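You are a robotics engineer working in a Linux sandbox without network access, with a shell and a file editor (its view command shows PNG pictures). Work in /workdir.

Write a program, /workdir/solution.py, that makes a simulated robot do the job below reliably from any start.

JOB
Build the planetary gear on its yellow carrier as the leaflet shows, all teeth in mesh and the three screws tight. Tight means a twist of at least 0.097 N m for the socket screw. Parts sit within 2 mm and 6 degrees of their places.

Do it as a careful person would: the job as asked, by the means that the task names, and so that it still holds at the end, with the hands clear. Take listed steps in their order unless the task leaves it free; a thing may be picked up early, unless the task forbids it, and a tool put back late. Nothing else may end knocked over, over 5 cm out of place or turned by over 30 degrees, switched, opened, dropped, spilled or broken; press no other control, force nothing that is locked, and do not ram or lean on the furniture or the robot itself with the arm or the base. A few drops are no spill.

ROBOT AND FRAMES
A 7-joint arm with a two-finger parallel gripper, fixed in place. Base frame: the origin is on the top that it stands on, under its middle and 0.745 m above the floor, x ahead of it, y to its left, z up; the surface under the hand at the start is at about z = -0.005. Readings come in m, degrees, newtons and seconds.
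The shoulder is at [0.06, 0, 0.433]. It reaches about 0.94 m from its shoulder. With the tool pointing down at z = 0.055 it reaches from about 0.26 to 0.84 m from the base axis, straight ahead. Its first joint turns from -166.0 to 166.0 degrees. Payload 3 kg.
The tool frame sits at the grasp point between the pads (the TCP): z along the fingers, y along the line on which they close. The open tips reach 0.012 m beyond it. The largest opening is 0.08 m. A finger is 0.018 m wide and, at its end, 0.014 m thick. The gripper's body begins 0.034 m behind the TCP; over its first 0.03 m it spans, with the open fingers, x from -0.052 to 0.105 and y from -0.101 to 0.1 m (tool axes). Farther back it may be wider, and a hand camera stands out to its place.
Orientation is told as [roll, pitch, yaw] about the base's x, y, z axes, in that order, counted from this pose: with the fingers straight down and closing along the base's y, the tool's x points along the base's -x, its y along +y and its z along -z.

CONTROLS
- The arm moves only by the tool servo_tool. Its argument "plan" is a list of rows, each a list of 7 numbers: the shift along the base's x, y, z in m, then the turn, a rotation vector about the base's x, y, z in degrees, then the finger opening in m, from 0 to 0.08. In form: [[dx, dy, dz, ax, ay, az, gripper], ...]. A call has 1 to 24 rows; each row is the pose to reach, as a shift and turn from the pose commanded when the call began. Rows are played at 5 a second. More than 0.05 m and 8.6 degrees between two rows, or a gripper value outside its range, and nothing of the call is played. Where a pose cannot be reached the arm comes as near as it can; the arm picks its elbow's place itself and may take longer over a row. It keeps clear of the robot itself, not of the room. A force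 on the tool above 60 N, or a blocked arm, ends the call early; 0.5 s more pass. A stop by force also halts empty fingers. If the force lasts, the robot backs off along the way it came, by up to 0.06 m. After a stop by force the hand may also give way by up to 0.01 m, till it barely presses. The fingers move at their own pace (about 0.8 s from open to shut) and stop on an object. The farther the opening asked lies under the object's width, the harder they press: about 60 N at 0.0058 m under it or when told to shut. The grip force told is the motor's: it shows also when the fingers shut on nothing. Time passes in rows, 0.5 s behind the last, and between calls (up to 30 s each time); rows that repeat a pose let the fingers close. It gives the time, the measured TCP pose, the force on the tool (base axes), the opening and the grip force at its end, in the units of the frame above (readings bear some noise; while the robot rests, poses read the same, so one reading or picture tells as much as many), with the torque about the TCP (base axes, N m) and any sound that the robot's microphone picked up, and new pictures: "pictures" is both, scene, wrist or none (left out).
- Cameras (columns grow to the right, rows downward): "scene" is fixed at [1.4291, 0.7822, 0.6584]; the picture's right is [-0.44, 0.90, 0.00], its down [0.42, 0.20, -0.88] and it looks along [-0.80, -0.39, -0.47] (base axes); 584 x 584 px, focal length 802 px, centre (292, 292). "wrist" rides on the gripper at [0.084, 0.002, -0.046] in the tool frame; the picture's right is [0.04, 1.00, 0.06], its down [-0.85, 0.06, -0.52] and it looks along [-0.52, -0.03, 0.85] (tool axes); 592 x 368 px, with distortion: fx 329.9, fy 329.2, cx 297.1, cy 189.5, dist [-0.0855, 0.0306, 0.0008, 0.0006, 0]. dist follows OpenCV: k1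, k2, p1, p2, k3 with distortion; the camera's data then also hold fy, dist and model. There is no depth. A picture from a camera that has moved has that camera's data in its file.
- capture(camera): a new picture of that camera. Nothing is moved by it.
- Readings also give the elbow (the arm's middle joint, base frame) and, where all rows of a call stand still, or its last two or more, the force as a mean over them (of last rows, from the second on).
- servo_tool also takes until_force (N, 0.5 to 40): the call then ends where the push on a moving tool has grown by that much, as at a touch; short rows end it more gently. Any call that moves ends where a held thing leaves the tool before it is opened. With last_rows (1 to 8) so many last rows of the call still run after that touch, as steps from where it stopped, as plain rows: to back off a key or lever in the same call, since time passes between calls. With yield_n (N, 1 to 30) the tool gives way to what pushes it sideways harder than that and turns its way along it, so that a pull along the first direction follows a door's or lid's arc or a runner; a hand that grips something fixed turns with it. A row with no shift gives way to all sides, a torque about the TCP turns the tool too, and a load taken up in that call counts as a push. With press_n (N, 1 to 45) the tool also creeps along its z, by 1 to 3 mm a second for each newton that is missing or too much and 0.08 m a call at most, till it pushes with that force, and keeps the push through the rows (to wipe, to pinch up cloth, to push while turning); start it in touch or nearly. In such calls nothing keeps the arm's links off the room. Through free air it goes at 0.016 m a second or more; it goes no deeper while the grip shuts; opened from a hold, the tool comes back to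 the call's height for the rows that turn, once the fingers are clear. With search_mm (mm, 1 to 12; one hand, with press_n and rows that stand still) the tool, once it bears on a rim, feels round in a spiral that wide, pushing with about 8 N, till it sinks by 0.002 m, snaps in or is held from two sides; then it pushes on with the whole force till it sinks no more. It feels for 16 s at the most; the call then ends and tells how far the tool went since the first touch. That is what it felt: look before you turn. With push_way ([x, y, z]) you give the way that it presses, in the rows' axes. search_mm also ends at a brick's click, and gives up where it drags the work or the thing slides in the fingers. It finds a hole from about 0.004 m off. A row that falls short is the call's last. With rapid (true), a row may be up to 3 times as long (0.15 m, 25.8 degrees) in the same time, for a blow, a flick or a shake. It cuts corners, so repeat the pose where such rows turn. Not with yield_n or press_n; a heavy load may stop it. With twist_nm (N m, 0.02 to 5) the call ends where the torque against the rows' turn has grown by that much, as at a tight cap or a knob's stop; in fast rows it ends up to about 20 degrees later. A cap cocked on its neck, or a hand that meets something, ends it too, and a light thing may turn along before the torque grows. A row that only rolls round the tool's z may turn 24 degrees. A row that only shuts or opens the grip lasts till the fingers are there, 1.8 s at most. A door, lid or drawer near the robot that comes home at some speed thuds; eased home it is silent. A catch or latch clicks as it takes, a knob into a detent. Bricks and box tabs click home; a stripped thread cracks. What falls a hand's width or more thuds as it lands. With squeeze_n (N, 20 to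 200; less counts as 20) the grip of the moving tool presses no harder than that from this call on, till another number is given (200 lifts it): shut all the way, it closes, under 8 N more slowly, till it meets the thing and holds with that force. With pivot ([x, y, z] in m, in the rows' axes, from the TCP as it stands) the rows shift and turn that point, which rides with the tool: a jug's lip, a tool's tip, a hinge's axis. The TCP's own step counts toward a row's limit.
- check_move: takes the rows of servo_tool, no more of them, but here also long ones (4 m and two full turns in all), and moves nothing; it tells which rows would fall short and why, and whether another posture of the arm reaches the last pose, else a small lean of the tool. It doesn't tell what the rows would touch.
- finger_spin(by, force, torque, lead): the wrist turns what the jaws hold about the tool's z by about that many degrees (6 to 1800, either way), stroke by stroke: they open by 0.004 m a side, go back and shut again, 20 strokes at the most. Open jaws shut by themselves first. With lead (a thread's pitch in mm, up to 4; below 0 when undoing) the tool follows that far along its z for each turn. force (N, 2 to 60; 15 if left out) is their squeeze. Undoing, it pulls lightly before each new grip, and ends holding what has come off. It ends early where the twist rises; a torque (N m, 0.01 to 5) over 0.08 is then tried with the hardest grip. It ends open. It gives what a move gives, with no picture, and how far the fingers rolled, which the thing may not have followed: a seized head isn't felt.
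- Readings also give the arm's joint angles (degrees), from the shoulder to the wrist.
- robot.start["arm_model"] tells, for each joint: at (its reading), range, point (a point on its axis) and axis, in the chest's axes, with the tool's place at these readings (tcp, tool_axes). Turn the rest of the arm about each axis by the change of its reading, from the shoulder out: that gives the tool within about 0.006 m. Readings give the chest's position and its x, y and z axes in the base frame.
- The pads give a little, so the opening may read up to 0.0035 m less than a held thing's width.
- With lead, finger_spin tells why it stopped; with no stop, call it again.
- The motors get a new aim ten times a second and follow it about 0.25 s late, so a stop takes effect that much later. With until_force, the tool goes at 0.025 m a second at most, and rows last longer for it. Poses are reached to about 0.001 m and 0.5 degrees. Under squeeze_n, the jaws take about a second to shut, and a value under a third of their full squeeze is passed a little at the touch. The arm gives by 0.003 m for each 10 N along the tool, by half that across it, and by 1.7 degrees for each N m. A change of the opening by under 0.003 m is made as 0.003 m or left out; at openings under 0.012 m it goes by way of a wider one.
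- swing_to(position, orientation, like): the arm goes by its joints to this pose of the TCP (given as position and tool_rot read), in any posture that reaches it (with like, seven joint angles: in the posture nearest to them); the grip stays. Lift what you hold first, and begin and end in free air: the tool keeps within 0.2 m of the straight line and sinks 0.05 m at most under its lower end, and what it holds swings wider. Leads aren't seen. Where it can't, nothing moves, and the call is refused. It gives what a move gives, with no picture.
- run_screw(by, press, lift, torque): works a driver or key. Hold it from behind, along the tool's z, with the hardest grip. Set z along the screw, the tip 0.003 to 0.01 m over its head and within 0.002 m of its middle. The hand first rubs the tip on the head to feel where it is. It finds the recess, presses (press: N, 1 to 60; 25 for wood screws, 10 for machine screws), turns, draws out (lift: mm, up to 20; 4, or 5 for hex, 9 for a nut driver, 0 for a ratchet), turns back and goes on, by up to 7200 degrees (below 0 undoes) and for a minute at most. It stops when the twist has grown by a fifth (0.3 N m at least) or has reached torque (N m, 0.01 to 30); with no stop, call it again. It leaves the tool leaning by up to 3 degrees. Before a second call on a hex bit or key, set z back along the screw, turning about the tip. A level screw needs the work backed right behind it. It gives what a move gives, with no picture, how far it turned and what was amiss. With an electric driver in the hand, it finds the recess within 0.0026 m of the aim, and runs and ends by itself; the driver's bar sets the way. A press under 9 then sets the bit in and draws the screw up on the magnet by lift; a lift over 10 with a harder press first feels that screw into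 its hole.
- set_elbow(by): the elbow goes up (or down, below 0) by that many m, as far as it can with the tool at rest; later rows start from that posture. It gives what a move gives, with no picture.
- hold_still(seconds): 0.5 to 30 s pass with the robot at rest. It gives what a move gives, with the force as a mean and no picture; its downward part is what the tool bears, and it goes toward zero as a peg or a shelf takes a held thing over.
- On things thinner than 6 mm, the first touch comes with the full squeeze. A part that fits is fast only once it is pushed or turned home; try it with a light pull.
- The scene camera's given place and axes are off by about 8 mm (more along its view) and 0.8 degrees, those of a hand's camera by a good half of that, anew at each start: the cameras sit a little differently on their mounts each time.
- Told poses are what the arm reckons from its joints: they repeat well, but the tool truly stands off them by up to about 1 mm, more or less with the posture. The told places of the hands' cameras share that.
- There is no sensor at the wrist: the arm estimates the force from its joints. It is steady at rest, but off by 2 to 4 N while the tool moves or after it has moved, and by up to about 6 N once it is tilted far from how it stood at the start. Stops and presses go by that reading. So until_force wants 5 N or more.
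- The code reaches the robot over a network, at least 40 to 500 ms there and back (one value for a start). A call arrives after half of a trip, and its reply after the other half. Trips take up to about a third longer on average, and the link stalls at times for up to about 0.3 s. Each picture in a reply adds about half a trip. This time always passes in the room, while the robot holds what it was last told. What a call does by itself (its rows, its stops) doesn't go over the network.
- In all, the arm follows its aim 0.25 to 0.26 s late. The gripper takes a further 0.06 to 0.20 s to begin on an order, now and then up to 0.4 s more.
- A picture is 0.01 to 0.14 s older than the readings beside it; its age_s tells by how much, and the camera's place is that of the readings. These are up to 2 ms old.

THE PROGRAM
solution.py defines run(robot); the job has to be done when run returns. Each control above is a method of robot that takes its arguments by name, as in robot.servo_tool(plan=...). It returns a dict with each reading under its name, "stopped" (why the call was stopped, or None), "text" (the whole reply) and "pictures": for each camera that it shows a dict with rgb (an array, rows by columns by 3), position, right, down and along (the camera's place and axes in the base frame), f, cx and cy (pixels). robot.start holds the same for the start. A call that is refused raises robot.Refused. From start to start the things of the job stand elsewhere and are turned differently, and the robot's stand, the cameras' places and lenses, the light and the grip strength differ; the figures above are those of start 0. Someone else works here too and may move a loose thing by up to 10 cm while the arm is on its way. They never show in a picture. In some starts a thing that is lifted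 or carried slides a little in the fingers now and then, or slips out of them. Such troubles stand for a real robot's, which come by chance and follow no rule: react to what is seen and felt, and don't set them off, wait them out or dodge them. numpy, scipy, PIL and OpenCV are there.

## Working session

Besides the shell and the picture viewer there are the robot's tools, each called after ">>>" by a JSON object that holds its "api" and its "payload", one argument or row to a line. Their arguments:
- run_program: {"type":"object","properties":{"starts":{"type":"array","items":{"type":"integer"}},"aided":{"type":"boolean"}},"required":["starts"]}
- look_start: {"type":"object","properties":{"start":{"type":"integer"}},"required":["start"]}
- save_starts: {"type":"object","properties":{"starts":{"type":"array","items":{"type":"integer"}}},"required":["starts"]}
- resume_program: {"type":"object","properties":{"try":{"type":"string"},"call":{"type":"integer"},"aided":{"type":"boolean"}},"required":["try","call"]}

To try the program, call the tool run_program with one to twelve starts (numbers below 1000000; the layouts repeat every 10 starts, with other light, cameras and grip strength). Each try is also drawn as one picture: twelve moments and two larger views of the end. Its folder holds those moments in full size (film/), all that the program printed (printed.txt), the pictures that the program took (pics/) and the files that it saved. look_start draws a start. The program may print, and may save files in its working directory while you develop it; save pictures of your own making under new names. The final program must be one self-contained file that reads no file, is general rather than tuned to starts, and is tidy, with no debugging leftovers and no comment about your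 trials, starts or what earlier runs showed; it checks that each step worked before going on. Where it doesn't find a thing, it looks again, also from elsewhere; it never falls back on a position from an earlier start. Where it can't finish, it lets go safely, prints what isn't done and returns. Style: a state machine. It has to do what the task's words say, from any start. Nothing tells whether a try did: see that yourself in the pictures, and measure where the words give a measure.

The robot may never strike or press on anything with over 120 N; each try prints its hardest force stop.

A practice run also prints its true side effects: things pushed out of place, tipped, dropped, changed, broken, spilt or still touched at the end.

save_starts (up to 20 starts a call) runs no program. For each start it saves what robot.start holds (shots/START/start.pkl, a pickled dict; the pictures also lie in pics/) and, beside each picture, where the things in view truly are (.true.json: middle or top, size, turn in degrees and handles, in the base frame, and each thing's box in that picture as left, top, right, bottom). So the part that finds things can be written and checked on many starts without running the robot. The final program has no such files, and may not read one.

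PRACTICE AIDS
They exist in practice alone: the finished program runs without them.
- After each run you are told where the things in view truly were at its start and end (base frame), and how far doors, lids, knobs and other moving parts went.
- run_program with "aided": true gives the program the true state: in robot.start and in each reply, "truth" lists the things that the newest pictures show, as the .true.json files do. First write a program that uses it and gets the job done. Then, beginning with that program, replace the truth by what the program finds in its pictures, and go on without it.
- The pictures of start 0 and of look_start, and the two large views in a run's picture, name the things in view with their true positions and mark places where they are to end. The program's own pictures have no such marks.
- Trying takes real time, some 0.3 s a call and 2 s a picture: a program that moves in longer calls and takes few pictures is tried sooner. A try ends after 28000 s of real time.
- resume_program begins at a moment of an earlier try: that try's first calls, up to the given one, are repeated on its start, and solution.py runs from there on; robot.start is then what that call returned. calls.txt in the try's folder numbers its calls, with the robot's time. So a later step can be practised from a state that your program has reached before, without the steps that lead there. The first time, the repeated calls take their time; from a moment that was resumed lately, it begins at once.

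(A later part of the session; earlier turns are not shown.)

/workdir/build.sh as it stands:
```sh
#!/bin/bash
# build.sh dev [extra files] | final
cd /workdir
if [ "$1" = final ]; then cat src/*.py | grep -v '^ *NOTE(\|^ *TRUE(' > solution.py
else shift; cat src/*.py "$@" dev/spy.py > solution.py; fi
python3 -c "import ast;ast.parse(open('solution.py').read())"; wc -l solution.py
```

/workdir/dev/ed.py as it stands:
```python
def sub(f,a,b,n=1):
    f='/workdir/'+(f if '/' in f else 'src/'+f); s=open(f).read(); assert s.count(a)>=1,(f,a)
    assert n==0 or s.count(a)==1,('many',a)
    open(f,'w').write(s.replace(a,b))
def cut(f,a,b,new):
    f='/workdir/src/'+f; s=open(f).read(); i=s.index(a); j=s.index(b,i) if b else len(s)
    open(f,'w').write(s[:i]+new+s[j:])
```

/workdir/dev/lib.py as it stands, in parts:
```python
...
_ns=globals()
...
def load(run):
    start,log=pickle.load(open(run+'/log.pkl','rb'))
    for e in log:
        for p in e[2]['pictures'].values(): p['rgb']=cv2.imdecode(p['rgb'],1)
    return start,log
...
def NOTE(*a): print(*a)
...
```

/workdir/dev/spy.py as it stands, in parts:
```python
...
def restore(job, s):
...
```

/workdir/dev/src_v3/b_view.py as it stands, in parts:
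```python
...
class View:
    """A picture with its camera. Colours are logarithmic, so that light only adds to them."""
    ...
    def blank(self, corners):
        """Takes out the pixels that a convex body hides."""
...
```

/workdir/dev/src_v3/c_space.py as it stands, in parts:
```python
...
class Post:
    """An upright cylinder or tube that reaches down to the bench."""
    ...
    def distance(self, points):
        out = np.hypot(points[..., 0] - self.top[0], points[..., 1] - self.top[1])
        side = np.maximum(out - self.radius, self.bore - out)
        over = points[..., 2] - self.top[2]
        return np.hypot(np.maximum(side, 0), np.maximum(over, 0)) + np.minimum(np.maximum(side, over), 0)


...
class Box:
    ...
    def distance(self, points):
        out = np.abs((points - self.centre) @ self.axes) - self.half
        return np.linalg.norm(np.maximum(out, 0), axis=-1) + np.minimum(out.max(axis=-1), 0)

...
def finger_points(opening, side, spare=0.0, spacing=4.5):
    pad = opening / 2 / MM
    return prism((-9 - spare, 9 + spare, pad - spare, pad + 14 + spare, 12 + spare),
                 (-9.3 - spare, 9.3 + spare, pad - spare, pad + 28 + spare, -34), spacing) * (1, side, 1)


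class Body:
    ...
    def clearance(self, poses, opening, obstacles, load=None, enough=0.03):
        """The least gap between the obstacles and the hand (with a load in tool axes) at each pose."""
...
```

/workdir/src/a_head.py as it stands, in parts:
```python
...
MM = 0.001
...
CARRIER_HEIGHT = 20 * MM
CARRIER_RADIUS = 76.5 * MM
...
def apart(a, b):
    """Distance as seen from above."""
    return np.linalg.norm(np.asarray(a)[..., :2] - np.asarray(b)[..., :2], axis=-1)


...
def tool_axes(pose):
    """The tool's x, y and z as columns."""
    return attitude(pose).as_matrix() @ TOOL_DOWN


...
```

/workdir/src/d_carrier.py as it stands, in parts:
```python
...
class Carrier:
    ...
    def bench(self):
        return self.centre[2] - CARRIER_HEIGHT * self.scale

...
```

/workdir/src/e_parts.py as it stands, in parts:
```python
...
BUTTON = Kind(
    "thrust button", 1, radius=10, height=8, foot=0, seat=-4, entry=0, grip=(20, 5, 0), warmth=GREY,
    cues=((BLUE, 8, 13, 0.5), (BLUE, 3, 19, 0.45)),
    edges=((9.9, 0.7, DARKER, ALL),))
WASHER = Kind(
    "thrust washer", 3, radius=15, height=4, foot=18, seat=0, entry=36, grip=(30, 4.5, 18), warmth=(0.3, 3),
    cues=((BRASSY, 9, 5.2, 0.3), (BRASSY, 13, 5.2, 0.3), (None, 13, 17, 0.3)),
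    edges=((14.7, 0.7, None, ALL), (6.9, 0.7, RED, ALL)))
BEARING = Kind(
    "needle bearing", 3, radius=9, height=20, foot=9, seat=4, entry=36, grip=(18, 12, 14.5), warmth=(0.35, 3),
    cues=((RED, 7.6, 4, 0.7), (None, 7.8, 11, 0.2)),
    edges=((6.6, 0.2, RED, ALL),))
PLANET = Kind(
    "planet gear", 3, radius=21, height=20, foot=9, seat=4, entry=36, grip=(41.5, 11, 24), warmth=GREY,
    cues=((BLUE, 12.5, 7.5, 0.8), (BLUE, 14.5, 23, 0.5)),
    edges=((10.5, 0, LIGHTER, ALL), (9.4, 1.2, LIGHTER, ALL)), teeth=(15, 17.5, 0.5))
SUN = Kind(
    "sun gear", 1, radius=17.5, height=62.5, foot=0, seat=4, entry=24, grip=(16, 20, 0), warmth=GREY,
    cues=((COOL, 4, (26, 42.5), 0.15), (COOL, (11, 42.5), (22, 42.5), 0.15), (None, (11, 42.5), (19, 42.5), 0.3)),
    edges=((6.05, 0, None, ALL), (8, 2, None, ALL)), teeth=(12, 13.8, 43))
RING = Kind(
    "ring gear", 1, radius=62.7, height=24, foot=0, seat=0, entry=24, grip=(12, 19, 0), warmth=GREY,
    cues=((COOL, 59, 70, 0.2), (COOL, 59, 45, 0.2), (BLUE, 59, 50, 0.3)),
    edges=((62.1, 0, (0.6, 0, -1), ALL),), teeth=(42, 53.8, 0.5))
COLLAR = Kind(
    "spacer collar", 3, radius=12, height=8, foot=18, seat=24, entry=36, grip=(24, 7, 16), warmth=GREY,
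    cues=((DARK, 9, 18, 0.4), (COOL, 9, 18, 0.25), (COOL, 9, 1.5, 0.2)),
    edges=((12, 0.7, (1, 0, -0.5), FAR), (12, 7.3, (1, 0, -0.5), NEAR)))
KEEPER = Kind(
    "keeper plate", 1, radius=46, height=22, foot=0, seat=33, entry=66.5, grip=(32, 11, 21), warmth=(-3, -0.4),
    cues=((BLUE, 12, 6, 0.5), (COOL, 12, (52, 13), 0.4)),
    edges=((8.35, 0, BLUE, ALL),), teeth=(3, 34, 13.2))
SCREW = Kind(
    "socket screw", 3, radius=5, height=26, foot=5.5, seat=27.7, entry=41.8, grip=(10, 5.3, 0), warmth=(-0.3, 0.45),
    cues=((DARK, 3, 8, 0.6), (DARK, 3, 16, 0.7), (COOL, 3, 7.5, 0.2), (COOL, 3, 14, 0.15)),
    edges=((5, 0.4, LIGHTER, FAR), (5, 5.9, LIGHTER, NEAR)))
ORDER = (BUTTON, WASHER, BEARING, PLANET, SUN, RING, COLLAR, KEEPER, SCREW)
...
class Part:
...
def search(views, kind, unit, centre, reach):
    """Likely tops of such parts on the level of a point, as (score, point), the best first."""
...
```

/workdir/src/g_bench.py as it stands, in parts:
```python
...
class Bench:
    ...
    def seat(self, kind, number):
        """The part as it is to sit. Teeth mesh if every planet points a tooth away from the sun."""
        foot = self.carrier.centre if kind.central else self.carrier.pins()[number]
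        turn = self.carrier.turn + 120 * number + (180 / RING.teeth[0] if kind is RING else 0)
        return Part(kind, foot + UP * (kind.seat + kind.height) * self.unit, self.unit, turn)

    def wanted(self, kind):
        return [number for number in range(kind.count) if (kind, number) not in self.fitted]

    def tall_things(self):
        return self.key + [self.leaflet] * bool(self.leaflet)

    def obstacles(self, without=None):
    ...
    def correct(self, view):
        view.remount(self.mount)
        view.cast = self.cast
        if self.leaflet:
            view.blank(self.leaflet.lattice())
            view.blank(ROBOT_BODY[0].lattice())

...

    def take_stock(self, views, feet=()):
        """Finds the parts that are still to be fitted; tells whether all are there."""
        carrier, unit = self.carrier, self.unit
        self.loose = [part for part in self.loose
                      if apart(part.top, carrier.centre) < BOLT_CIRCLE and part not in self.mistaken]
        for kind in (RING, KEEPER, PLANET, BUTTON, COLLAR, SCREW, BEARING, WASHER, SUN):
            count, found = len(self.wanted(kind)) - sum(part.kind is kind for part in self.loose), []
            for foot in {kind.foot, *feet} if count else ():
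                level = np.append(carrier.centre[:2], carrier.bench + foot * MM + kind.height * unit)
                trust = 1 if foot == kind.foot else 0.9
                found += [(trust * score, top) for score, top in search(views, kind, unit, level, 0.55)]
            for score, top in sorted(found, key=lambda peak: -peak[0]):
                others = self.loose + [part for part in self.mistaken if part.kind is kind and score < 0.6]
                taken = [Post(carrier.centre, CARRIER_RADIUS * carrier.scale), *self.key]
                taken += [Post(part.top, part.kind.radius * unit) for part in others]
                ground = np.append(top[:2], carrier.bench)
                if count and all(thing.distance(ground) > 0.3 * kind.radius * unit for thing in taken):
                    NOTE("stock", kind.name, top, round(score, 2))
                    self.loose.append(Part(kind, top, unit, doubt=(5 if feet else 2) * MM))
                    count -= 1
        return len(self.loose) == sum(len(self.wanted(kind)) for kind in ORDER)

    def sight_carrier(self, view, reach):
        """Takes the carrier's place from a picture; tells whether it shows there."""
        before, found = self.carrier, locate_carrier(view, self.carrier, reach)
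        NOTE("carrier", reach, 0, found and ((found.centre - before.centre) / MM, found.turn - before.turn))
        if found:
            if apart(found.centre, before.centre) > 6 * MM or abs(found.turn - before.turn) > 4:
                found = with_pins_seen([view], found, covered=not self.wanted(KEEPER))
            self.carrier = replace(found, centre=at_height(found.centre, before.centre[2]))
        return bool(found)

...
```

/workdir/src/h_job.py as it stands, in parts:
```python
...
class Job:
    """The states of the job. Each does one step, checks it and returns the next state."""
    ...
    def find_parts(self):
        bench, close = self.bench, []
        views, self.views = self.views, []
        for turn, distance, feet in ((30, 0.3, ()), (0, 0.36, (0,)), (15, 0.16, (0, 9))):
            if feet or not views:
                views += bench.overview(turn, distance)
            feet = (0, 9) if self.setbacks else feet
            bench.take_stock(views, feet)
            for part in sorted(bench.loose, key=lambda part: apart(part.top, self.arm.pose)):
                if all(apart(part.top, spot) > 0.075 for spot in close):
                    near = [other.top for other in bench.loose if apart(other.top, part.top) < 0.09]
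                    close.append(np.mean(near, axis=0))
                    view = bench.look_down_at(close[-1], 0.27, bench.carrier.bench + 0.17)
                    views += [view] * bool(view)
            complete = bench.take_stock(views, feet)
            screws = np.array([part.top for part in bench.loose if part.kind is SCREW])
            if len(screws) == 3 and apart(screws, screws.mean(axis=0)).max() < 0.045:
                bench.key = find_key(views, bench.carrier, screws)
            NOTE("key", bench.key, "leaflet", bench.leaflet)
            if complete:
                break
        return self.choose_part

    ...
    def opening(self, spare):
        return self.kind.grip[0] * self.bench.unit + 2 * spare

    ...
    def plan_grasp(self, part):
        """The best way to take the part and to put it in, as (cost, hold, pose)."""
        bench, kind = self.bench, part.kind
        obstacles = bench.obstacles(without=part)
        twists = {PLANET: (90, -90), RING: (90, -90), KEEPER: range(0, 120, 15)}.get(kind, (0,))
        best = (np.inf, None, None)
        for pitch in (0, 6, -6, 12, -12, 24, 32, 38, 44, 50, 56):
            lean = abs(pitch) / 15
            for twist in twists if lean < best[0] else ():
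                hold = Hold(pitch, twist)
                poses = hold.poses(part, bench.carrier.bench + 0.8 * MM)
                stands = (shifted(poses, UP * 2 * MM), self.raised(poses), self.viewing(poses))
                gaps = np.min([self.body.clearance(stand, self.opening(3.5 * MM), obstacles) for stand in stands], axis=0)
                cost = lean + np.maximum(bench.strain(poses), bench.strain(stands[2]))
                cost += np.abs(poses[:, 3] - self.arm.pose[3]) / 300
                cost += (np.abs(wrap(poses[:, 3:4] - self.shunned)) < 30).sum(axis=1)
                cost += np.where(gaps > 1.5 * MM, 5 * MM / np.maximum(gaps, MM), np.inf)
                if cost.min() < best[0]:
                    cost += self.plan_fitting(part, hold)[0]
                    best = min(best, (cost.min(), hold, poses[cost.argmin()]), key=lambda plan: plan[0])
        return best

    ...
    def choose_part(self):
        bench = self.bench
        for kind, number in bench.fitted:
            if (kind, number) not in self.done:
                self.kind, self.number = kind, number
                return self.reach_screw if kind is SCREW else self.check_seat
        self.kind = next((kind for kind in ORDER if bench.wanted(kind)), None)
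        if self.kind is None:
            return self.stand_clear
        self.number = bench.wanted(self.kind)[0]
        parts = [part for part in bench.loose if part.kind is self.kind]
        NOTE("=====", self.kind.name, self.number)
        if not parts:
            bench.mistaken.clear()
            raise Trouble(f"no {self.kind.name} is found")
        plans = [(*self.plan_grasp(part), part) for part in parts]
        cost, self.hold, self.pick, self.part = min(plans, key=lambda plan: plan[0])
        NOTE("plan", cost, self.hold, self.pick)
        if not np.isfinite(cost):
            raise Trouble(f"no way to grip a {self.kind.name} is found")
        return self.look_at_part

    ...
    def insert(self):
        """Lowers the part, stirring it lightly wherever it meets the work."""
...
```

```bash
cd /workdir && python3 - <<'E'
import sys; sys.path.insert(0,'dev')
from ed import *
sub('h_job.py','''        obstacles = bench.obstacles(without=part)
        twists''','''        obstacles, opening = bench.obstacles(without=part), self.opening(3.5 * MM)
        twists''')
sub('h_job.py','self.body.clearance(stand, self.opening(3.5 * MM), obstacles)','self.body.clearance(stand, opening, obstacles)')
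cut('g_bench.py','    def take_stock(self, views, feet=()):','    def sight_carrier','''    def on_carrier(self, point):
        return apart(point, self.carrier.centre) < CARRIER_RADIUS * self.carrier.scale

    def sightings(self, views, kind, feet):
        """Likely tops of such parts where they are laid out or at these heights, as (score, point), the best first."""
        carrier, found = self.carrier, []
        for foot in {kind.foot, *feet}:
            high = foot * MM >= CARRIER_HEIGHT
            if not high or kind is self.next_kind():
                level = np.append(carrier.centre[:2], carrier.bench + foot * MM + kind.height * self.unit)
                trust = 1 if foot == kind.foot else 0.6 if high else 0.9
                found += [(trust * score, top) for score, top in search(views, kind, self.unit, level, 0.55)
                          if self.on_carrier(top) == high]
        return sorted(found, key=lambda peak: -peak[0])

    def take_stock(self, views, feet=()):
        """Finds the parts that are still to be fitted; tells whether all are there."""
        unit = self.unit
        self.loose = [part for part in self.loose if self.on_carrier(part.top) and part not in self.mistaken]
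        for kind in (RING, KEEPER, PLANET, BUTTON, COLLAR, SCREW, BEARING, WASHER, SUN):
            count = len(self.wanted(kind)) - sum(part.kind is kind for part in self.loose)
            seated = [self.seat(*place) for place in self.fitted if place[0] is kind]
            for score, top in self.sightings(views, kind, feet) if count else ():
                others = self.loose + seated + [part for part in self.mistaken if part.kind is kind and score < 0.6]
                taken = self.key + [Post(part.top, part.kind.radius * unit) for part in others]
                ground = np.append(top[:2], self.carrier.bench)
                if count and all(thing.distance(ground) > 0.3 * kind.radius * unit for thing in taken):
                    NOTE("stock", kind.name, top, round(score, 2))
                    self.loose.append(Part(kind, top, unit, doubt=(5 if feet else 2) * MM))
                    count -= 1
        return len(self.loose) == sum(len(self.wanted(kind)) for kind in ORDER)

''')
sub('g_bench.py','''    def tall_things(self):''','''    def next_kind(self):
        return next((kind for kind in ORDER if self.wanted(kind)), None)

    def tall_things(self):''')
sub('h_job.py','self.kind = next((kind for kind in ORDER if bench.wanted(kind)), None)','self.kind = bench.next_kind()')
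sub('h_job.py','(15, 0.16, (0, 9))','(15, 0.16, (0, 9, 22, 44))')
sub('h_job.py','''        plans = [(*self.plan_grasp(part), part) for part in parts]
''','''        in_the_way = [part for part in parts if bench.on_carrier(part.top)]
        plans = [(*self.plan_grasp(part), part) for part in in_the_way or parts]
''')
E
cat dev/st.py; cat dev/lib.py | head -60; cat dev/sv.py; ls dev/sv
```

```text
# true and false scores of the first survey in aided runs
from lib import *
import lib; lib._ns['NOTE']=lambda *a:None
for run in sys.argv[1:]:
    start,log=load(run)
    first=next(i for i,e in enumerate(log,1) if 'look_at_part' in e[3])
    c=[i for i in caps(log,'look_down_at') if i<first]; k=caps(log,'look_at_part')[0]; s=log[k-1][4]
    views=[]
    for i in c:
        log[i-1][4].update({x:s[x] for x in('mount','cast','carrier','leaflet')}); views.append(view_at(start,log,i))
    car=Carrier(*s['carrier']); u=car.scale*MM
    T=[(p[0],p[1]) for p in s['loose']]
    out=[]
    for kind in ORDER:
        f=search(views,kind,u,np.append(car.centre[:2],car.bench+kind.foot*MM+kind.height*u),0.55)
        tr=[];fa=[]
        for sc,p in f:
            if apart(p,car.centre)<0.08: continue
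            n,q=min(T,key=lambda t:apart(t[1],p)); d=apart(q,p)
            (tr.append(sc) if n==kind.name and d<0.012 else fa.append((sc,n.split()[1 if n.split()[0] in('thrust','needle','spacer','socket') else 0][:4] if d<0.025 else '-')))
        lo=min(tr) if len(tr)>=kind.count else 0
        if lo<0.55 or fa and fa[0][0]>lo-0.45: out.append(f"{kind.name.split()[1][:5] if kind not in(SUN,RING,PLANET) else kind.name[:4]} {lo:.2f}/"+','.join(f'{a:.2f}{b}' for a,b in fa[:2]))
    print(run[-2:],' | '.join(out),flush=True)
import glob,pickle,json,sys,os
_ns=globals()
for _f in sorted(glob.glob('/workdir/src/*.py')): exec(compile(open(_f).read(),_f,'exec'),_ns)
from PIL import Image
np.set_printoptions(precision=4,suppress=True,linewidth=170)
import warnings; warnings.simplefilter('ignore')
def load(run):
    start,log=pickle.load(open(run+'/log.pkl','rb'))
    for e in log:
        for p in e[2]['pictures'].values(): p['rgb']=cv2.imdecode(p['rgb'],1)
    return start,log
def truth(i): return json.load(open(f'/workdir/shots/{i%10}/pics/000_scene.true.json'))['things']
def show(colours): return np.clip(np.exp(np.nan_to_num(colours))-12,0,255).astype(np.uint8)
def grid(ims,cols,out='/workdir/v/m.png'):
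    h=max(i.shape[0] for i in ims);w=max(i.shape[1] for i in ims)
    W=np.zeros((h*((len(ims)+cols-1)//cols),w*cols,3),np.uint8)
    for j,i in enumerate(ims): W[j//cols*h:j//cols*h+i.shape[0],j%cols*w:j%cols*w+i.shape[1]]=i
    Image.fromarray(W).save(out)
def survey_of(k,tags=('survey',)):
    mount,car,cast=pickle.load(open('/workdir/dev/cache.pkl','rb'))[k]
    start,log=load(f'/workdir/runs/006_start{k}')
    views=[]
    for e in log:
        if e[0]=='capture' and e[4]['k'] in tags:
            v=View(e[2]['pictures']['wrist']); v.remount(mount); v.cast=cast.astype(np.float32)
            pose=np.array([*last['position'],*last['tool_rot'][::-1]])
            for side in (1,-1): v.blank(finger_points(last['opening'],side,2)@tool_axes(pose).T+pose[:3])
            views.append(v)
        if 'position' in e[2]: last=e[2]
    return views,Carrier(*car),start
exec(open('/workdir/dev/spy.py').read(),_ns)
def NOTE(*a): print(*a)
def job_at(start,log,i):
    # i: index (1-based) of a capture call
    last=next(e[2] for e in log[:i][::-1] if 'position' in e[2])
    class R:
        Refused=Exception
        def capture(self,camera): return log[i-1][2]
    R.start=start
    j=Job(R()); s=log[i-1][4]; restore(j,s); j.arm.reading=last; j.arm.pose=s['pose']
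    return j
def caps(log,name): return [i for i,e in enumerate(log,1) if e[0]=='capture' and name in e[3]]
def view_at(start,log,i): return job_at(start,log,i).bench.snap()
def crop(v,kind,u,top,size=240):
    R=min(kind.radius,70)*u*1.25+0.003
    p=Plan(v,top,R,2*R/size); im=show(p.colours).copy()
    px=lambda q:tuple(((v.to_height(q,top[2])[:2]-top[:2]+R)/p.step*16).round().astype(int).tolist())
    for radius,depth,mix,side in kind.edges:
        c=top-UP*depth*u
        for q in c+spokes(24)*radius*u: cv2.circle(im,px(q),8,(0,255,255),-1,shift=4)
        pts=trace_circle(v,c,radius*u,1.4*MM,mix,72)
        away=np.cos(np.radians(bearing(pts-c)-bearing(pts-v.place)))
        for q in pts[side*away>=0]: cv2.circle(im,px(q),12,(255,0,0),-1,shift=4)
    return im
def mcase(case):
    views=[]
    for r,s in case[1]:
        p=dict(r['pictures']['wrist']); p['rgb']=cv2.imdecode(p['rgb'],1); v=View(p); v.remount(s['mount']); v.cast=s['cast']
        for side in (1,-1): v.blank(finger_points(s['width'],side,1.5)@tool_axes(s['pose']).T+s['pose'][:3])
        views.append(v)
# caches the first survey of runs: sv.py RUNDIRS -> sv/<name>.pkl
from lib import *
os.makedirs('sv',exist_ok=True)
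for run in sys.argv[1:]:
    start,log=pickle.load(open(run+'/log.pkl','rb'))
    first=next(i for i,e in enumerate(log,1) if 'look_at_part' in e[3])
    c=[i for i in caps(log,'look_down_at') if i<first]; s=log[caps(log,'look_at_part')[0]-1][4]
    pickle.dump((s,[(log[i-1][2],log[i-1][4]) for i in c]),open('sv/'+os.path.basename(run)+'.pkl','wb'))
027_start40.pkl
027_start41.pkl
027_start42.pkl
027_start43.pkl
027_start44.pkl
027_start45.pkl
027_start46.pkl
027_start47.pkl
027_start48.pkl
027_start49.pkl
031_start40.pkl
031_start51.pkl
031_start52.pkl
031_start53.pkl
031_start54.pkl
031_start55.pkl
031_start56.pkl
031_start57.pkl
031_start58.pkl
031_start59.pkl
```

```bash
cd /workdir/dev && tail -22 lib.py | grep -A14 'def survey(' ; cat > ts.py <<'E'
from lib import *
import lib
start,log=pickle.load(open('../runs/037_start59/log.pkl','rb'))
class R: pass
R.start=start
for f in sys.argv[1:]:
    got=[]; lib._ns['NOTE']=lambda *a:got.append(a)
    s,items=pickle.load(open(f,'rb')); j=Job(R()); restore(j,s); b=j.bench; old=b.loose; b.loose=[]
    views=[]
    for r,t in items:
        p=dict(r['pictures']['wrist']); p['rgb']=cv2.imdecode(p['rgb'],1); v=View(p); b.correct(v)
        for side in (1,-1): v.blank(finger_points(t['width'],side,1.5)@tool_axes(t['pose']).T+t['pose'][:3])
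        views.append(v)
    ok=b.take_stock(views)
    print(f[-6:-4],ok,'sun',[a[3] for a in got if a[1]=='sun gear'],'low',min((a[3],a[1]) for a in got),'moved',[(p.kind.name,round(min(apart(p.top,q.top) for q in old if q.kind is p.kind)*1000)) for p in b.loose if min([apart(p.top,q.top) for q in old if q.kind is p.kind]+[9])>.004 and any(q.kind is p.kind for q in old)],flush=True)
E
python3 ts.py sv/027* > /tmp/a.txt & python3 ts.py sv/031* > /tmp/b.txt; wait; cat /tmp/a.txt /tmp/b.txt
```

```text
def survey(f):
    s,L=pickle.load(open(f,'rb')); views=[]
    for r,t in L:
        p=dict(r['pictures']['wrist']); p['rgb']=cv2.imdecode(p['rgb'],1); v=View(p); v.remount(s['mount']); v.cast=s['cast']
        for side in (1,-1): v.blank(finger_points(t['width'],side,1.5)@tool_axes(t['pose']).T+t['pose'][:3])
        v.blank(Box(*s['leaflet']).lattice()); v.blank(ROBOT_BODY[0].lattice()); views.append(v)
    return views,Carrier(*s['carrier']),s
40 True sun [0.92] low (0.87, 'needle bearing') moved []
41 True sun [0.8] low (0.8, 'sun gear') moved []
42 True sun [0.84] low (0.7, 'socket screw') moved []
43 True sun [0.93] low (0.8, 'socket screw') moved []
44 True sun [0.91] low (0.89, 'socket screw') moved []
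45 True sun [0.79] low (0.79, 'sun gear') moved []
46 True sun [0.91] low (0.83, 'socket screw') moved []
47 True sun [0.86] low (0.77, 'socket screw') moved []
48 True sun [0.9] low (0.9, 'socket screw') moved []
49 True sun [0.97] low (0.84, 'socket screw') moved []
40 True sun [0.9] low (0.83, 'socket screw') moved []
51 True sun [0.89] low (0.73, 'thrust washer') moved []
52 True sun [0.7] low (0.65, 'socket screw') moved []
53 True sun [0.9] low (0.86, 'socket screw') moved []
54 True sun [0.85] low (0.75, 'ring gear') moved []
55 True sun [0.71] low (0.71, 'sun gear') moved []
56 True sun [0.9] low (0.62, 'thrust washer') moved []
57 True sun [0.83] low (0.74, 'socket screw') moved []
58 True sun [0.92] low (0.83, 'ring gear') moved []
59 True sun [0.93] low (0.76, 'socket screw') moved []
```

```bash
cd /workdir && ./build.sh dev && df -h . | tail -1 && free -m | head -2
```

```text
1827 solution.py
/dev/vda        252G  5.3G   76G   7% /
               total        used        free      shared  buff/cache   available
Mem:            3984         384        3129          13         708        3600
```

>>> {"api": "run_program", "payload": {
  "starts": [53,70,71,72,74,75,76,77,78,79]
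}}

```text
start 53: the program ran to its end; ended at 1633 s after 1008 calls; force stops 0; side effects: none; picture: runs/038_start53/film.png
truly, at the start (base frame, m): thrust washer middle [0.36, -0.05, 0.017], turned -4.0 degrees; thrust washer middle [0.368, 0.003, 0.017], turned -12.0 degrees; thrust washer middle [0.375, 0.057, 0.017], turned 1.0 degrees; needle bearing middle [0.291, -0.022, 0.015], turned 55.0 degrees; needle bearing middle [0.292, 0.023, 0.015], turned -69.0 degrees; needle bearing middle [0.3, 0.067, 0.015], turned 163.0 degrees; planet gear middle [0.231, -0.032, 0.015], turned -164.0 degrees; planet gear middle [0.239, 0.022, 0.015], turned 3.0 degrees; planet gear middle [0.261, 0.082, 0.015], turned -157.0 degrees; spacer collar middle [0.166, -0.023, 0.018], turned -8.0 degrees; spacer collar middle [0.174, 0.031, 0.018], turned -64.0 degrees; spacer collar middle [0.181, 0.084, 0.018], turned -8.0 degrees; thrust button middle [0.347, 0.152, 0.0], turned 32.0 degrees; sun gear middle [0.235, 0.204, 0.025], turned -5.0 degrees; ring gear middle [0.715, 0.057, 0.007], turned 6.0 degrees; keeper plate middle [0.716, 0.2, 0.006], turned -9.0 degrees
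truly, at the end (base frame, m): needle bearing middle [0.531, 0.103, 0.028], turned 60.0 degrees; needle bearing middle [0.49, 0.067, 0.028], turned -67.0 degrees; planet gear middle [0.49, 0.067, 0.028], turned -143.0 degrees; planet gear middle [0.531, 0.103, 0.028], turned 26.0 degrees; planet gear middle [0.541, 0.049, 0.028], turned -146.0 degrees; spacer collar middle [0.166, -0.023, 0.019], turned -8.0 degrees; spacer collar middle [0.174, 0.031, 0.019], turned -64.0 degrees; spacer collar middle [0.542, 0.049, 0.041], turned -9.0 degrees; sun gear middle [0.521, 0.073, 0.047], turned 11.0 degrees; ring gear middle [0.52, 0.073, 0.026], turned 33.0 degrees; keeper plate middle [0.716, 0.2, 0.006], turned -9.0 degrees; socket screw middle [0.889, 0.107, 0.014], turned 60.0 degrees; socket screw middle [0.889, 0.139, 0.014], turned 166.0 degrees; socket screw middle [0.888, 0.171, 0.014], turned 141.0 degrees; gear parts board middle [0.271, 0.017, 0.007], turned -8.0 degrees; planet carrier middle [0.521, 0.073, 0.022], turned -19.0 degrees
Not done, because the arm does not reach the spacer collar: 2 x spacer collar not fitted; 1 x keeper plate not fitted; 3 x socket screw not tight

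start 70: the program ran to its end; ended at 1860 s after 1060 calls; force stops 0; side effects: none; picture: runs/038_start70/film.png
truly, at the start (base frame, m): thrust washer middle [0.55, 0.44, 0.015], turned 28.0 degrees; thrust washer middle [0.554, 0.387, 0.015], turned -168.0 degrees; thrust washer middle [0.56, 0.333, 0.015], turned 165.0 degrees; needle bearing middle [0.615, 0.455, 0.014], turned 150.0 degrees; needle bearing middle [0.617, 0.409, 0.014], turned 81.0 degrees; needle bearing middle [0.624, 0.326, 0.014], turned -177.0 degrees; planet gear middle [0.661, 0.455, 0.014], turned -62.0 degrees; planet gear middle [0.68, 0.4, 0.014], turned -21.0 degrees; planet gear middle [0.667, 0.339, 0.014], turned 128.0 degrees; spacer collar middle [0.736, 0.46, 0.017], turned -174.0 degrees; spacer collar middle [0.742, 0.407, 0.017], turned -89.0 degrees; spacer collar middle [0.747, 0.353, 0.017], turned 156.0 degrees; thrust button middle [0.577, 0.197, -0.001], turned -170.0 degrees; sun gear middle [0.663, 0.203, 0.028], turned 165.0 degrees; ring gear middle [0.216, 0.34, 0.008], turned -161.0 degrees; keeper plate middle [0.225, 0.187, 0.007], turned -178.0 degrees
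truly, at the end (base frame, m): planet gear middle [0.448, 0.223, 0.031], turned -70.0 degrees; planet gear middle [0.401, 0.262, 0.031], turned -70.0 degrees; planet gear middle [0.458, 0.284, 0.031], turned 121.0 degrees; spacer collar middle [0.459, 0.284, 0.046], turned 33.0 degrees; spacer collar middle [0.449, 0.223, 0.046], turned 159.0 degrees; sun gear middle [0.436, 0.256, 0.053], turned 171.0 degrees; ring gear middle [0.436, 0.256, 0.029], turned -177.0 degrees; keeper plate middle [0.439, 0.248, 0.062], turned -159.0 degrees; socket screw middle [0.448, 0.223, 0.055], turned -130.0 degrees; socket screw middle [0.458, 0.284, 0.055], turned 144.0 degrees; socket screw middle [0.4, 0.262, 0.055], turned -116.0 degrees; planet carrier middle [0.436, 0.256, 0.025], turned -159.0 degrees; leaflet middle [0.445, -0.02, 0.121], turned 159.0 degrees; gear parts board middle [0.648, 0.397, 0.005], turned -174.0 degrees; key block middle [0.014, 0.352, 0.021], turned -159.0 degrees

start 71: the program ran to its end; ended at 2349 s after 1171 calls; force stops 0; side effects: none; picture: runs/038_start71/film.png
truly, at the start (base frame, m): thrust washer middle [0.051, -0.421, 0.017], turned 143.0 degrees; thrust washer middle [0.092, -0.377, 0.017], turned 112.0 degrees; thrust washer middle [0.134, -0.335, 0.017], turned -43.0 degrees; needle bearing middle [0.015, -0.362, 0.016], turned -164.0 degrees; needle bearing middle [0.036, -0.321, 0.016], turned 141.0 degrees; needle bearing middle [0.075, -0.297, 0.016], turned 110.0 degrees; planet gear middle [-0.025, -0.342, 0.016], turned -81.0 degrees; planet gear middle [0.003, -0.29, 0.016], turned 54.0 degrees; planet gear middle [0.052, -0.25, 0.016], turned -155.0 degrees; spacer collar middle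 [-0.085, -0.289, 0.019], turned -44.0 degrees; spacer collar middle [-0.043, -0.246, 0.019], turned -169.0 degrees; spacer collar middle [-0.001, -0.203, 0.019], turned -44.0 degrees; thrust button middle [0.242, -0.279, 0.0], turned -68.0 degrees; sun gear middle [0.153, -0.153, 0.028], turned 4.0 degrees; ring gear middle [0.378, -0.633, 0.008], turned -56.0 degrees; keeper plate middle [0.435, -0.439, 0.007], turned -46.0 degrees
truly, at the end (base frame, m): planet gear middle [0.284, -0.416, 0.031], turned -101.0 degrees; planet gear middle [0.225, -0.427, 0.031], turned 67.0 degrees; planet gear middle [0.265, -0.472, 0.031], turned -150.0 degrees; spacer collar middle [0.284, -0.416, 0.046], turned -58.0 degrees; spacer collar middle [0.225, -0.427, 0.046], turned 180.0 degrees; spacer collar middle [0.265, -0.473, 0.046], turned -46.0 degrees; sun gear middle [0.259, -0.439, 0.053], turned 11.0 degrees; ring gear middle [0.259, -0.439, 0.029], turned -91.0 degrees; keeper plate middle [0.265, -0.433, 0.062], turned -48.0 degrees; socket screw middle [0.265, -0.472, 0.054], turned -175.0 degrees; socket screw middle [0.284, -0.415, 0.054], turned -56.0 degrees; socket screw middle [0.225, -0.427, 0.054], turned 16.0 degrees; planet carrier middle [0.258, -0.438, 0.025], turned -48.0 degrees; hex key middle [0.539, -0.608, 0.06], turned -30.0 degrees; gear parts board middle [0.025, -0.312, 0.007], turned -44.0 degrees; leaflet middle [0.54, -0.265, 0.137], turned -48.0 degrees

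start 72: the program ran to its end; ended at 2057 s after 1019 calls; force stops 0; side effects: none; picture: runs/038_start72/film.png
truly, at the start (base frame, m): thrust washer middle [0.429, 0.231, 0.01], turned 89.0 degrees; thrust washer middle [0.371, 0.233, 0.01], turned -104.0 degrees; thrust washer middle [0.313, 0.234, 0.01], turned 67.0 degrees; needle bearing middle [0.422, 0.153, 0.01], turned -175.0 degrees; needle bearing middle [0.39, 0.176, 0.01], turned 172.0 degrees; needle bearing middle [0.305, 0.166, 0.01], turned 38.0 degrees; planet gear middle [0.436, 0.105, 0.01], turned -90.0 degrees; planet gear middle [0.368, 0.109, 0.01], turned -102.0 degrees; planet gear middle [0.31, 0.111, 0.01], turned -135.0 degrees; spacer collar middle [0.423, 0.046, 0.012], turned 88.0 degrees; spacer collar middle [0.366, 0.048, 0.012], turned 150.0 degrees; spacer collar middle [0.309, 0.05, 0.012], turned -11.0 degrees; thrust button middle [0.232, 0.253, -0.005], turned 111.0 degrees; sun gear middle [0.207, 0.13, 0.023], turned 44.0 degrees; ring gear middle [0.399, 0.577, 0.003], turned 93.0 degrees; keeper plate middle [0.225, 0.595, 0.002], turned 68.0 degrees
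truly, at the end (base frame, m): planet gear middle [0.336, 0.412, 0.026], turned -77.0 degrees; planet gear middle [0.306, 0.464, 0.026], turned -101.0 degrees; planet gear middle [0.276, 0.412, 0.026], turned -54.0 degrees; spacer collar middle [0.337, 0.412, 0.041], turned 71.0 degrees; spacer collar middle [0.306, 0.465, 0.041], turned 138.0 degrees; spacer collar middle [0.276, 0.412, 0.041], turned 32.0 degrees; sun gear middle [0.306, 0.429, 0.048], turned 60.0 degrees; ring gear middle [0.305, 0.43, 0.024], turned 26.0 degrees; keeper plate middle [0.299, 0.425, 0.057], turned 120.0 degrees; socket screw middle [0.337, 0.412, 0.049], turned -178.0 degrees; socket screw middle [0.306, 0.465, 0.049], turned -76.0 degrees; socket screw middle [0.276, 0.412, 0.049], turned 171.0 degrees; planet carrier middle [0.306, 0.43, 0.02], turned 120.0 degrees; leaflet middle [0.012, 0.504, 0.116], turned 97.0 degrees; gear parts board middle [0.369, 0.14, 0.001], turned 88.0 degrees; hex key middle [0.296, 0.764, 0.055], turned 84.0 degrees

start 74: the program ran to its end; ended at 1886 s after 1007 calls; force stops 0; side effects: none; picture: runs/038_start74/film.png
truly, at the start (base frame, m): thrust washer middle [0.434, 0.045, 0.015], turned -127.0 degrees; thrust washer middle [0.392, 0.08, 0.015], turned 46.0 degrees; thrust washer middle [0.351, 0.114, 0.015], turned 81.0 degrees; needle bearing middle [0.402, 0.018, 0.014], turned 70.0 degrees; needle bearing middle [0.364, 0.021, 0.014], turned 128.0 degrees; needle bearing middle [0.311, 0.086, 0.014], turned -155.0 degrees; planet gear middle [0.363, -0.037, 0.014], turned -116.0 degrees; planet gear middle [0.325, 0.002, 0.014], turned 134.0 degrees; planet gear middle [0.275, 0.022, 0.014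], turned 133.0 degrees; spacer collar middle [0.321, -0.093, 0.017], turned -57.0 degrees; spacer collar middle [0.279, -0.059, 0.017], turned 51.0 degrees; spacer collar middle [0.237, -0.025, 0.017], turned 51.0 degrees; thrust button middle [0.298, 0.263, -0.001], turned 58.0 degrees; sun gear middle [0.374, 0.208, 0.025], turned 26.0 degrees; ring gear middle [0.715, 0.386, 0.007], turned 54.0 degrees; keeper plate middle [0.599, 0.468, 0.006], turned 68.0 degrees
truly, at the end (base frame, m): thrust washer middle [0.493, 0.318, 0.016], turned -143.0 degrees; thrust washer middle [0.454, 0.357, 0.016], turned 13.0 degrees; planet gear middle [0.493, 0.318, 0.028], turned -158.0 degrees; planet gear middle [0.455, 0.357, 0.028], turned 129.0 degrees; planet gear middle [0.44, 0.305, 0.028], turned 129.0 degrees; spacer collar middle [0.493, 0.318, 0.041], turned -42.0 degrees; spacer collar middle [0.454, 0.357, 0.041], turned -6.0 degrees; spacer collar middle [0.44, 0.304, 0.041], turned 41.0 degrees; sun gear middle [0.463, 0.327, 0.047], turned 14.0 degrees; ring gear middle [0.463, 0.327, 0.026], turned 66.0 degrees; keeper plate middle [0.46, 0.334, 0.056], turned 15.0 degrees; socket screw middle [0.439, 0.304, 0.049], turned 161.0 degrees; socket screw middle [0.454, 0.357, 0.049], turned -144.0 degrees; socket screw middle [0.493, 0.318, 0.049], turned -157.0 degrees; planet carrier middle [0.462, 0.327, 0.022], turned 15.0 degrees; leaflet middle [0.298, 0.502, 0.118], turned 47.0 degrees

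start 75: the program ran to its end; ended at 128 s after 155 calls; force stops 0; side effects: none; picture: runs/038_start75/film.png
truly, at the start (base frame, m): thrust washer middle [0.397, -0.219, 0.013], turned -9.0 degrees; thrust washer middle [0.398, -0.16, 0.013], turned -166.0 degrees; thrust washer middle [0.399, -0.1, 0.013], turned 173.0 degrees; needle bearing middle [0.35, -0.21, 0.012], turned -30.0 degrees; needle bearing middle [0.338, -0.173, 0.012], turned -38.0 degrees; needle bearing middle [0.333, -0.126, 0.012], turned 160.0 degrees; planet gear middle [0.269, -0.229, 0.012], turned -52.0 degrees; planet gear middle [0.287, -0.151, 0.012], turned -112.0 degrees; planet gear middle [0.275, -0.09, 0.012], turned -83.0 degrees; spacer collar middle [0.2, -0.216, 0.015], turned -1.0 degrees; spacer collar middle [0.201, -0.157, 0.015], turned 168.0 degrees; spacer collar middle [0.201, -0.097, 0.015], turned -174.0 degrees; thrust button middle [0.351, -0.029, -0.002], turned 12.0 degrees; sun gear middle [0.239, -0.004, 0.024], turned -13.0 degrees; ring gear middle [0.744, -0.183, 0.006], turned -8.0 degrees; keeper plate middle [0.739, -0.014, 0.005], turned -36.0 degrees
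truly, at the end (base frame, m): thrust washer middle [0.397, -0.219, 0.013], turned -9.0 degrees; thrust washer middle [0.398, -0.16, 0.013], turned -166.0 degrees; needle bearing middle [0.35, -0.21, 0.012], turned -30.0 degrees; needle bearing middle [0.338, -0.173, 0.012], turned -38.0 degrees; needle bearing middle [0.333, -0.126, 0.012], turned 160.0 degrees; planet gear middle [0.269, -0.229, 0.012], turned -52.0 degrees; planet gear middle [0.287, -0.151, 0.012], turned -112.0 degrees; planet gear middle [0.275, -0.09, 0.012], turned -83.0 degrees; spacer collar middle [0.2, -0.216, 0.015], turned -1.0 degrees; spacer collar middle [0.201, -0.157, 0.015], turned 168.0 degrees; spacer collar middle [0.201, -0.097, 0.015], turned -174.0 degrees; thrust button middle [0.351, -0.029, -0.002], turned 12.0 degrees; sun gear middle [0.239, -0.004, 0.024], turned -13.0 degrees; ring gear middle [0.744, -0.183, 0.006], turned -8.0 degrees; keeper plate middle [0.739, -0.014, 0.005], turned -36.0 degrees; socket screw middle [0.875, -0.119, 0.013], turned -153.0 degrees
Not done, because the carrier is not found: 1 x thrust button not fitted; 3 x thrust washer not fitted; 3 x needle bearing not fitted; 3 x planet gear not fitted; 1 x sun gear not fitted; 1 x ring gear not fitted; 3 x spacer collar not fitted; 1 x keeper plate not fitted; 3 x socket screw not tight

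start 76: the program ran to its end; ended at 1997 s after 1004 calls; force stops 0; side effects: none; picture: runs/038_start76/film.png
truly, at the start (base frame, m): thrust washer middle [0.411, -0.13, 0.014], turned -149.0 degrees; thrust washer middle [0.37, -0.082, 0.014], turned 47.0 degrees; thrust washer middle [0.329, -0.035, 0.014], turned -156.0 degrees; needle bearing middle [0.379, -0.173, 0.012], turned -171.0 degrees; needle bearing middle [0.335, -0.142, 0.012], turned -140.0 degrees; needle bearing middle [0.271, -0.057, 0.012], turned -137.0 degrees; planet gear middle [0.32, -0.218, 0.012], turned -59.0 degrees; planet gear middle [0.27, -0.163, 0.012], turned 165.0 degrees; planet gear middle [0.235, -0.108, 0.012], turned -11.0 degrees; spacer collar middle [0.272, -0.252, 0.016], turned 41.0 degrees; spacer collar middle [0.231, -0.204, 0.016], turned 80.0 degrees; spacer collar middle [0.19, -0.157, 0.016], turned 41.0 degrees; thrust button middle [0.283, 0.06, -0.002], turned 36.0 degrees; sun gear middle [0.428, -0.032, 0.023], turned 40.0 degrees; ring gear middle [0.722, 0.158, 0.005], turned 18.0 degrees; keeper plate middle [0.558, 0.316, 0.004], turned 45.0 degrees
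truly, at the end (base frame, m): thrust washer middle [0.568, 0.115, 0.015], turned -147.0 degrees; thrust washer middle [0.529, 0.154, 0.015], turned 20.0 degrees; planet gear middle [0.568, 0.115, 0.026], turned -88.0 degrees; planet gear middle [0.529, 0.155, 0.026], turned 128.0 degrees; planet gear middle [0.515, 0.101, 0.026], turned 10.0 degrees; spacer collar middle [0.568, 0.115, 0.039], turned 19.0 degrees; spacer collar middle [0.529, 0.154, 0.039], turned 64.0 degrees; spacer collar middle [0.514, 0.101, 0.039], turned 38.0 degrees; sun gear middle [0.537, 0.123, 0.046], turned 44.0 degrees; ring gear middle [0.538, 0.123, 0.024], turned 40.0 degrees; keeper plate middle [0.535, 0.131, 0.054], turned 14.0 degrees; socket screw middle [0.567, 0.115, 0.047], turned -177.0 degrees; socket screw middle [0.529, 0.154, 0.047], turned 145.0 degrees; socket screw middle [0.514, 0.101, 0.047], turned -141.0 degrees; planet carrier middle [0.537, 0.123, 0.02], turned 14.0 degrees; leaflet middle [0.367, 0.39, 0.131], turned 44.0 degrees

start 77: the program ran to its end; ended at 2054 s after 952 calls; force stops 0; side effects: none; picture: runs/038_start77/film.png
truly, at the start (base frame, m): thrust washer middle [0.536, 0.384, 0.013], turned -21.0 degrees; thrust washer middle [0.543, 0.323, 0.013], turned -3.0 degrees; thrust washer middle [0.551, 0.261, 0.013], turned -155.0 degrees; needle bearing middle [0.596, 0.372, 0.012], turned 162.0 degrees; needle bearing middle [0.603, 0.342, 0.012], turned -102.0 degrees; needle bearing middle [0.6, 0.282, 0.012], turned -35.0 degrees; planet gear middle [0.659, 0.399, 0.012], turned -38.0 degrees; planet gear middle [0.667, 0.338, 0.012], turned -55.0 degrees; planet gear middle [0.657, 0.265, 0.012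], turned 85.0 degrees; spacer collar middle [0.721, 0.407, 0.015], turned -173.0 degrees; spacer collar middle [0.729, 0.345, 0.015], turned -173.0 degrees; spacer collar middle [0.736, 0.284, 0.015], turned -173.0 degrees; thrust button middle [0.507, 0.174, -0.003], turned -161.0 degrees; sun gear middle [0.643, 0.175, 0.025], turned 175.0 degrees; ring gear middle [0.158, 0.294, 0.005], turned 149.0 degrees; keeper plate middle [0.181, 0.149, 0.004], turned -165.0 degrees
truly, at the end (base frame, m): planet gear middle [0.348, 0.3, 0.028], turned -48.0 degrees; planet gear middle [0.292, 0.281, 0.028], turned -95.0 degrees; planet gear middle [0.336, 0.242, 0.028], turned 97.0 degrees; spacer collar middle [0.291, 0.281, 0.043], turned 176.0 degrees; spacer collar middle [0.348, 0.301, 0.043], turned 176.0 degrees; spacer collar middle [0.337, 0.242, 0.043], turned 170.0 degrees; sun gear middle [0.325, 0.274, 0.05], turned 168.0 degrees; ring gear middle [0.326, 0.274, 0.026], turned 130.0 degrees; keeper plate middle [0.328, 0.266, 0.059], turned -162.0 degrees; socket screw middle [0.337, 0.242, 0.051], turned -82.0 degrees; socket screw middle [0.348, 0.301, 0.051], turned -173.0 degrees; socket screw middle [0.291, 0.281, 0.051], turned -174.0 degrees; planet carrier middle [0.325, 0.275, 0.022], turned -161.0 degrees; hex key middle [0.008, 0.244, 0.057], turned -175.0 degrees; key block middle [0.003, 0.306, 0.019], turned -175.0 degrees; leaflet middle [0.444, -0.051, 0.129], turned 175.0 degrees

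start 78: the program ran to its end; ended at 2161 s after 1089 calls; force stops 1, the hardest at 64 N; side effects: none; picture: runs/038_start78/film.png
truly, at the start (base frame, m): thrust washer middle [0.485, -0.094, 0.01], turned 48.0 degrees; thrust washer middle [0.436, -0.063, 0.01], turned 45.0 degrees; thrust washer middle [0.386, -0.031, 0.01], turned 57.0 degrees; needle bearing middle [0.457, -0.158, 0.01], turned 86.0 degrees; needle bearing middle [0.395, -0.108, 0.01], turned 130.0 degrees; needle bearing middle [0.34, -0.073, 0.01], turned -56.0 degrees; planet gear middle [0.422, -0.192, 0.01], turned -141.0 degrees; planet gear middle [0.371, -0.152, 0.01], turned -101.0 degrees; planet gear middle [0.329, -0.119, 0.01], turned 103.0 degrees; spacer collar middle [0.392, -0.241, 0.012], turned 58.0 degrees; spacer collar middle [0.342, -0.209, 0.012], turned -15.0 degrees; spacer collar middle [0.292, -0.178, 0.012], turned 58.0 degrees; thrust button middle [0.293, 0.041, -0.004], turned 55.0 degrees; sun gear middle [0.248, 0.112, 0.022], turned 17.0 degrees; ring gear middle [0.638, 0.198, 0.003], turned 49.0 degrees; keeper plate middle [0.414, 0.253, 0.002], turned 52.0 degrees
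truly, at the end (base frame, m): thrust washer middle [0.45, 0.12, 0.013], turned 35.0 degrees; planet gear middle [0.505, 0.109, 0.025], turned -131.0 degrees; planet gear middle [0.45, 0.12, 0.025], turned -103.0 degrees; planet gear middle [0.47, 0.067, 0.025], turned 100.0 degrees; spacer collar middle [0.505, 0.109, 0.038], turned 15.0 degrees; spacer collar middle [0.45, 0.12, 0.038], turned -29.0 degrees; spacer collar middle [0.469, 0.067, 0.038], turned 40.0 degrees; sun gear middle [0.474, 0.099, 0.045], turned 20.0 degrees; ring gear middle [0.474, 0.098, 0.023], turned -5.0 degrees; keeper plate middle [0.468, 0.104, 0.053], turned 50.0 degrees; socket screw middle [0.449, 0.12, 0.046], turned 163.0 degrees; socket screw middle [0.505, 0.11, 0.046], turned 85.0 degrees; socket screw middle [0.469, 0.067, 0.046], turned -16.0 degrees; planet carrier middle [0.474, 0.099, 0.019], turned 50.0 degrees; gear parts board middle [0.389, -0.136, 0.001], turned 57.0 degrees; leaflet middle [0.289, 0.395, 0.123], turned 54.0 degrees

start 79: the program ran to its end; ended at 1927 s after 1086 calls; force stops 0; side effects: none; picture: runs/038_start79/film.png
truly, at the start (base frame, m): thrust washer middle [0.391, 0.188, 0.019], turned 53.0 degrees; thrust washer middle [0.347, 0.226, 0.019], turned -128.0 degrees; thrust washer middle [0.304, 0.263, 0.019], turned -113.0 degrees; needle bearing middle [0.358, 0.126, 0.017], turned -151.0 degrees; needle bearing middle [0.314, 0.18, 0.017], turned 115.0 degrees; needle bearing middle [0.263, 0.19, 0.017], turned -139.0 degrees; planet gear middle [0.319, 0.1, 0.017], turned 149.0 degrees; planet gear middle [0.264, 0.127, 0.017], turned 11.0 degrees; planet gear middle [0.22, 0.164, 0.017], turned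 36.0 degrees; spacer collar middle [0.266, 0.04, 0.021], turned 50.0 degrees; spacer collar middle [0.222, 0.077, 0.021], turned 50.0 degrees; spacer collar middle [0.178, 0.114, 0.021], turned 50.0 degrees; thrust button middle [0.191, 0.317, 0.001], turned 28.0 degrees; sun gear middle [0.124, 0.286, 0.027], turned 24.0 degrees; ring gear middle [0.627, 0.433, 0.009], turned 57.0 degrees; keeper plate middle [0.481, 0.575, 0.008], turned 74.0 degrees
truly, at the end (base frame, m): thrust washer middle [0.455, 0.378, 0.018], turned 45.0 degrees; thrust washer middle [0.433, 0.428, 0.018], turned -127.0 degrees; planet gear middle [0.455, 0.378, 0.03], turned 155.0 degrees; planet gear middle [0.433, 0.428, 0.03], turned -16.0 degrees; planet gear middle [0.401, 0.384, 0.03], turned 34.0 degrees; spacer collar middle [0.455, 0.378, 0.043], turned 13.0 degrees; spacer collar middle [0.433, 0.429, 0.043], turned 97.0 degrees; spacer collar middle [0.4, 0.384, 0.043], turned -138.0 degrees; sun gear middle [0.43, 0.397, 0.049], turned 25.0 degrees; ring gear middle [0.43, 0.397, 0.028], turned 79.0 degrees; keeper plate middle [0.431, 0.405, 0.057], turned -7.0 degrees; socket screw middle [0.455, 0.378, 0.051], turned -138.0 degrees; socket screw middle [0.433, 0.428, 0.051], turned 161.0 degrees; socket screw middle [0.4, 0.384, 0.051], turned 169.0 degrees; planet carrier middle [0.429, 0.397, 0.024], turned -7.0 degrees; gear parts board middle [0.285, 0.151, 0.009], turned 50.0 degrees
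```

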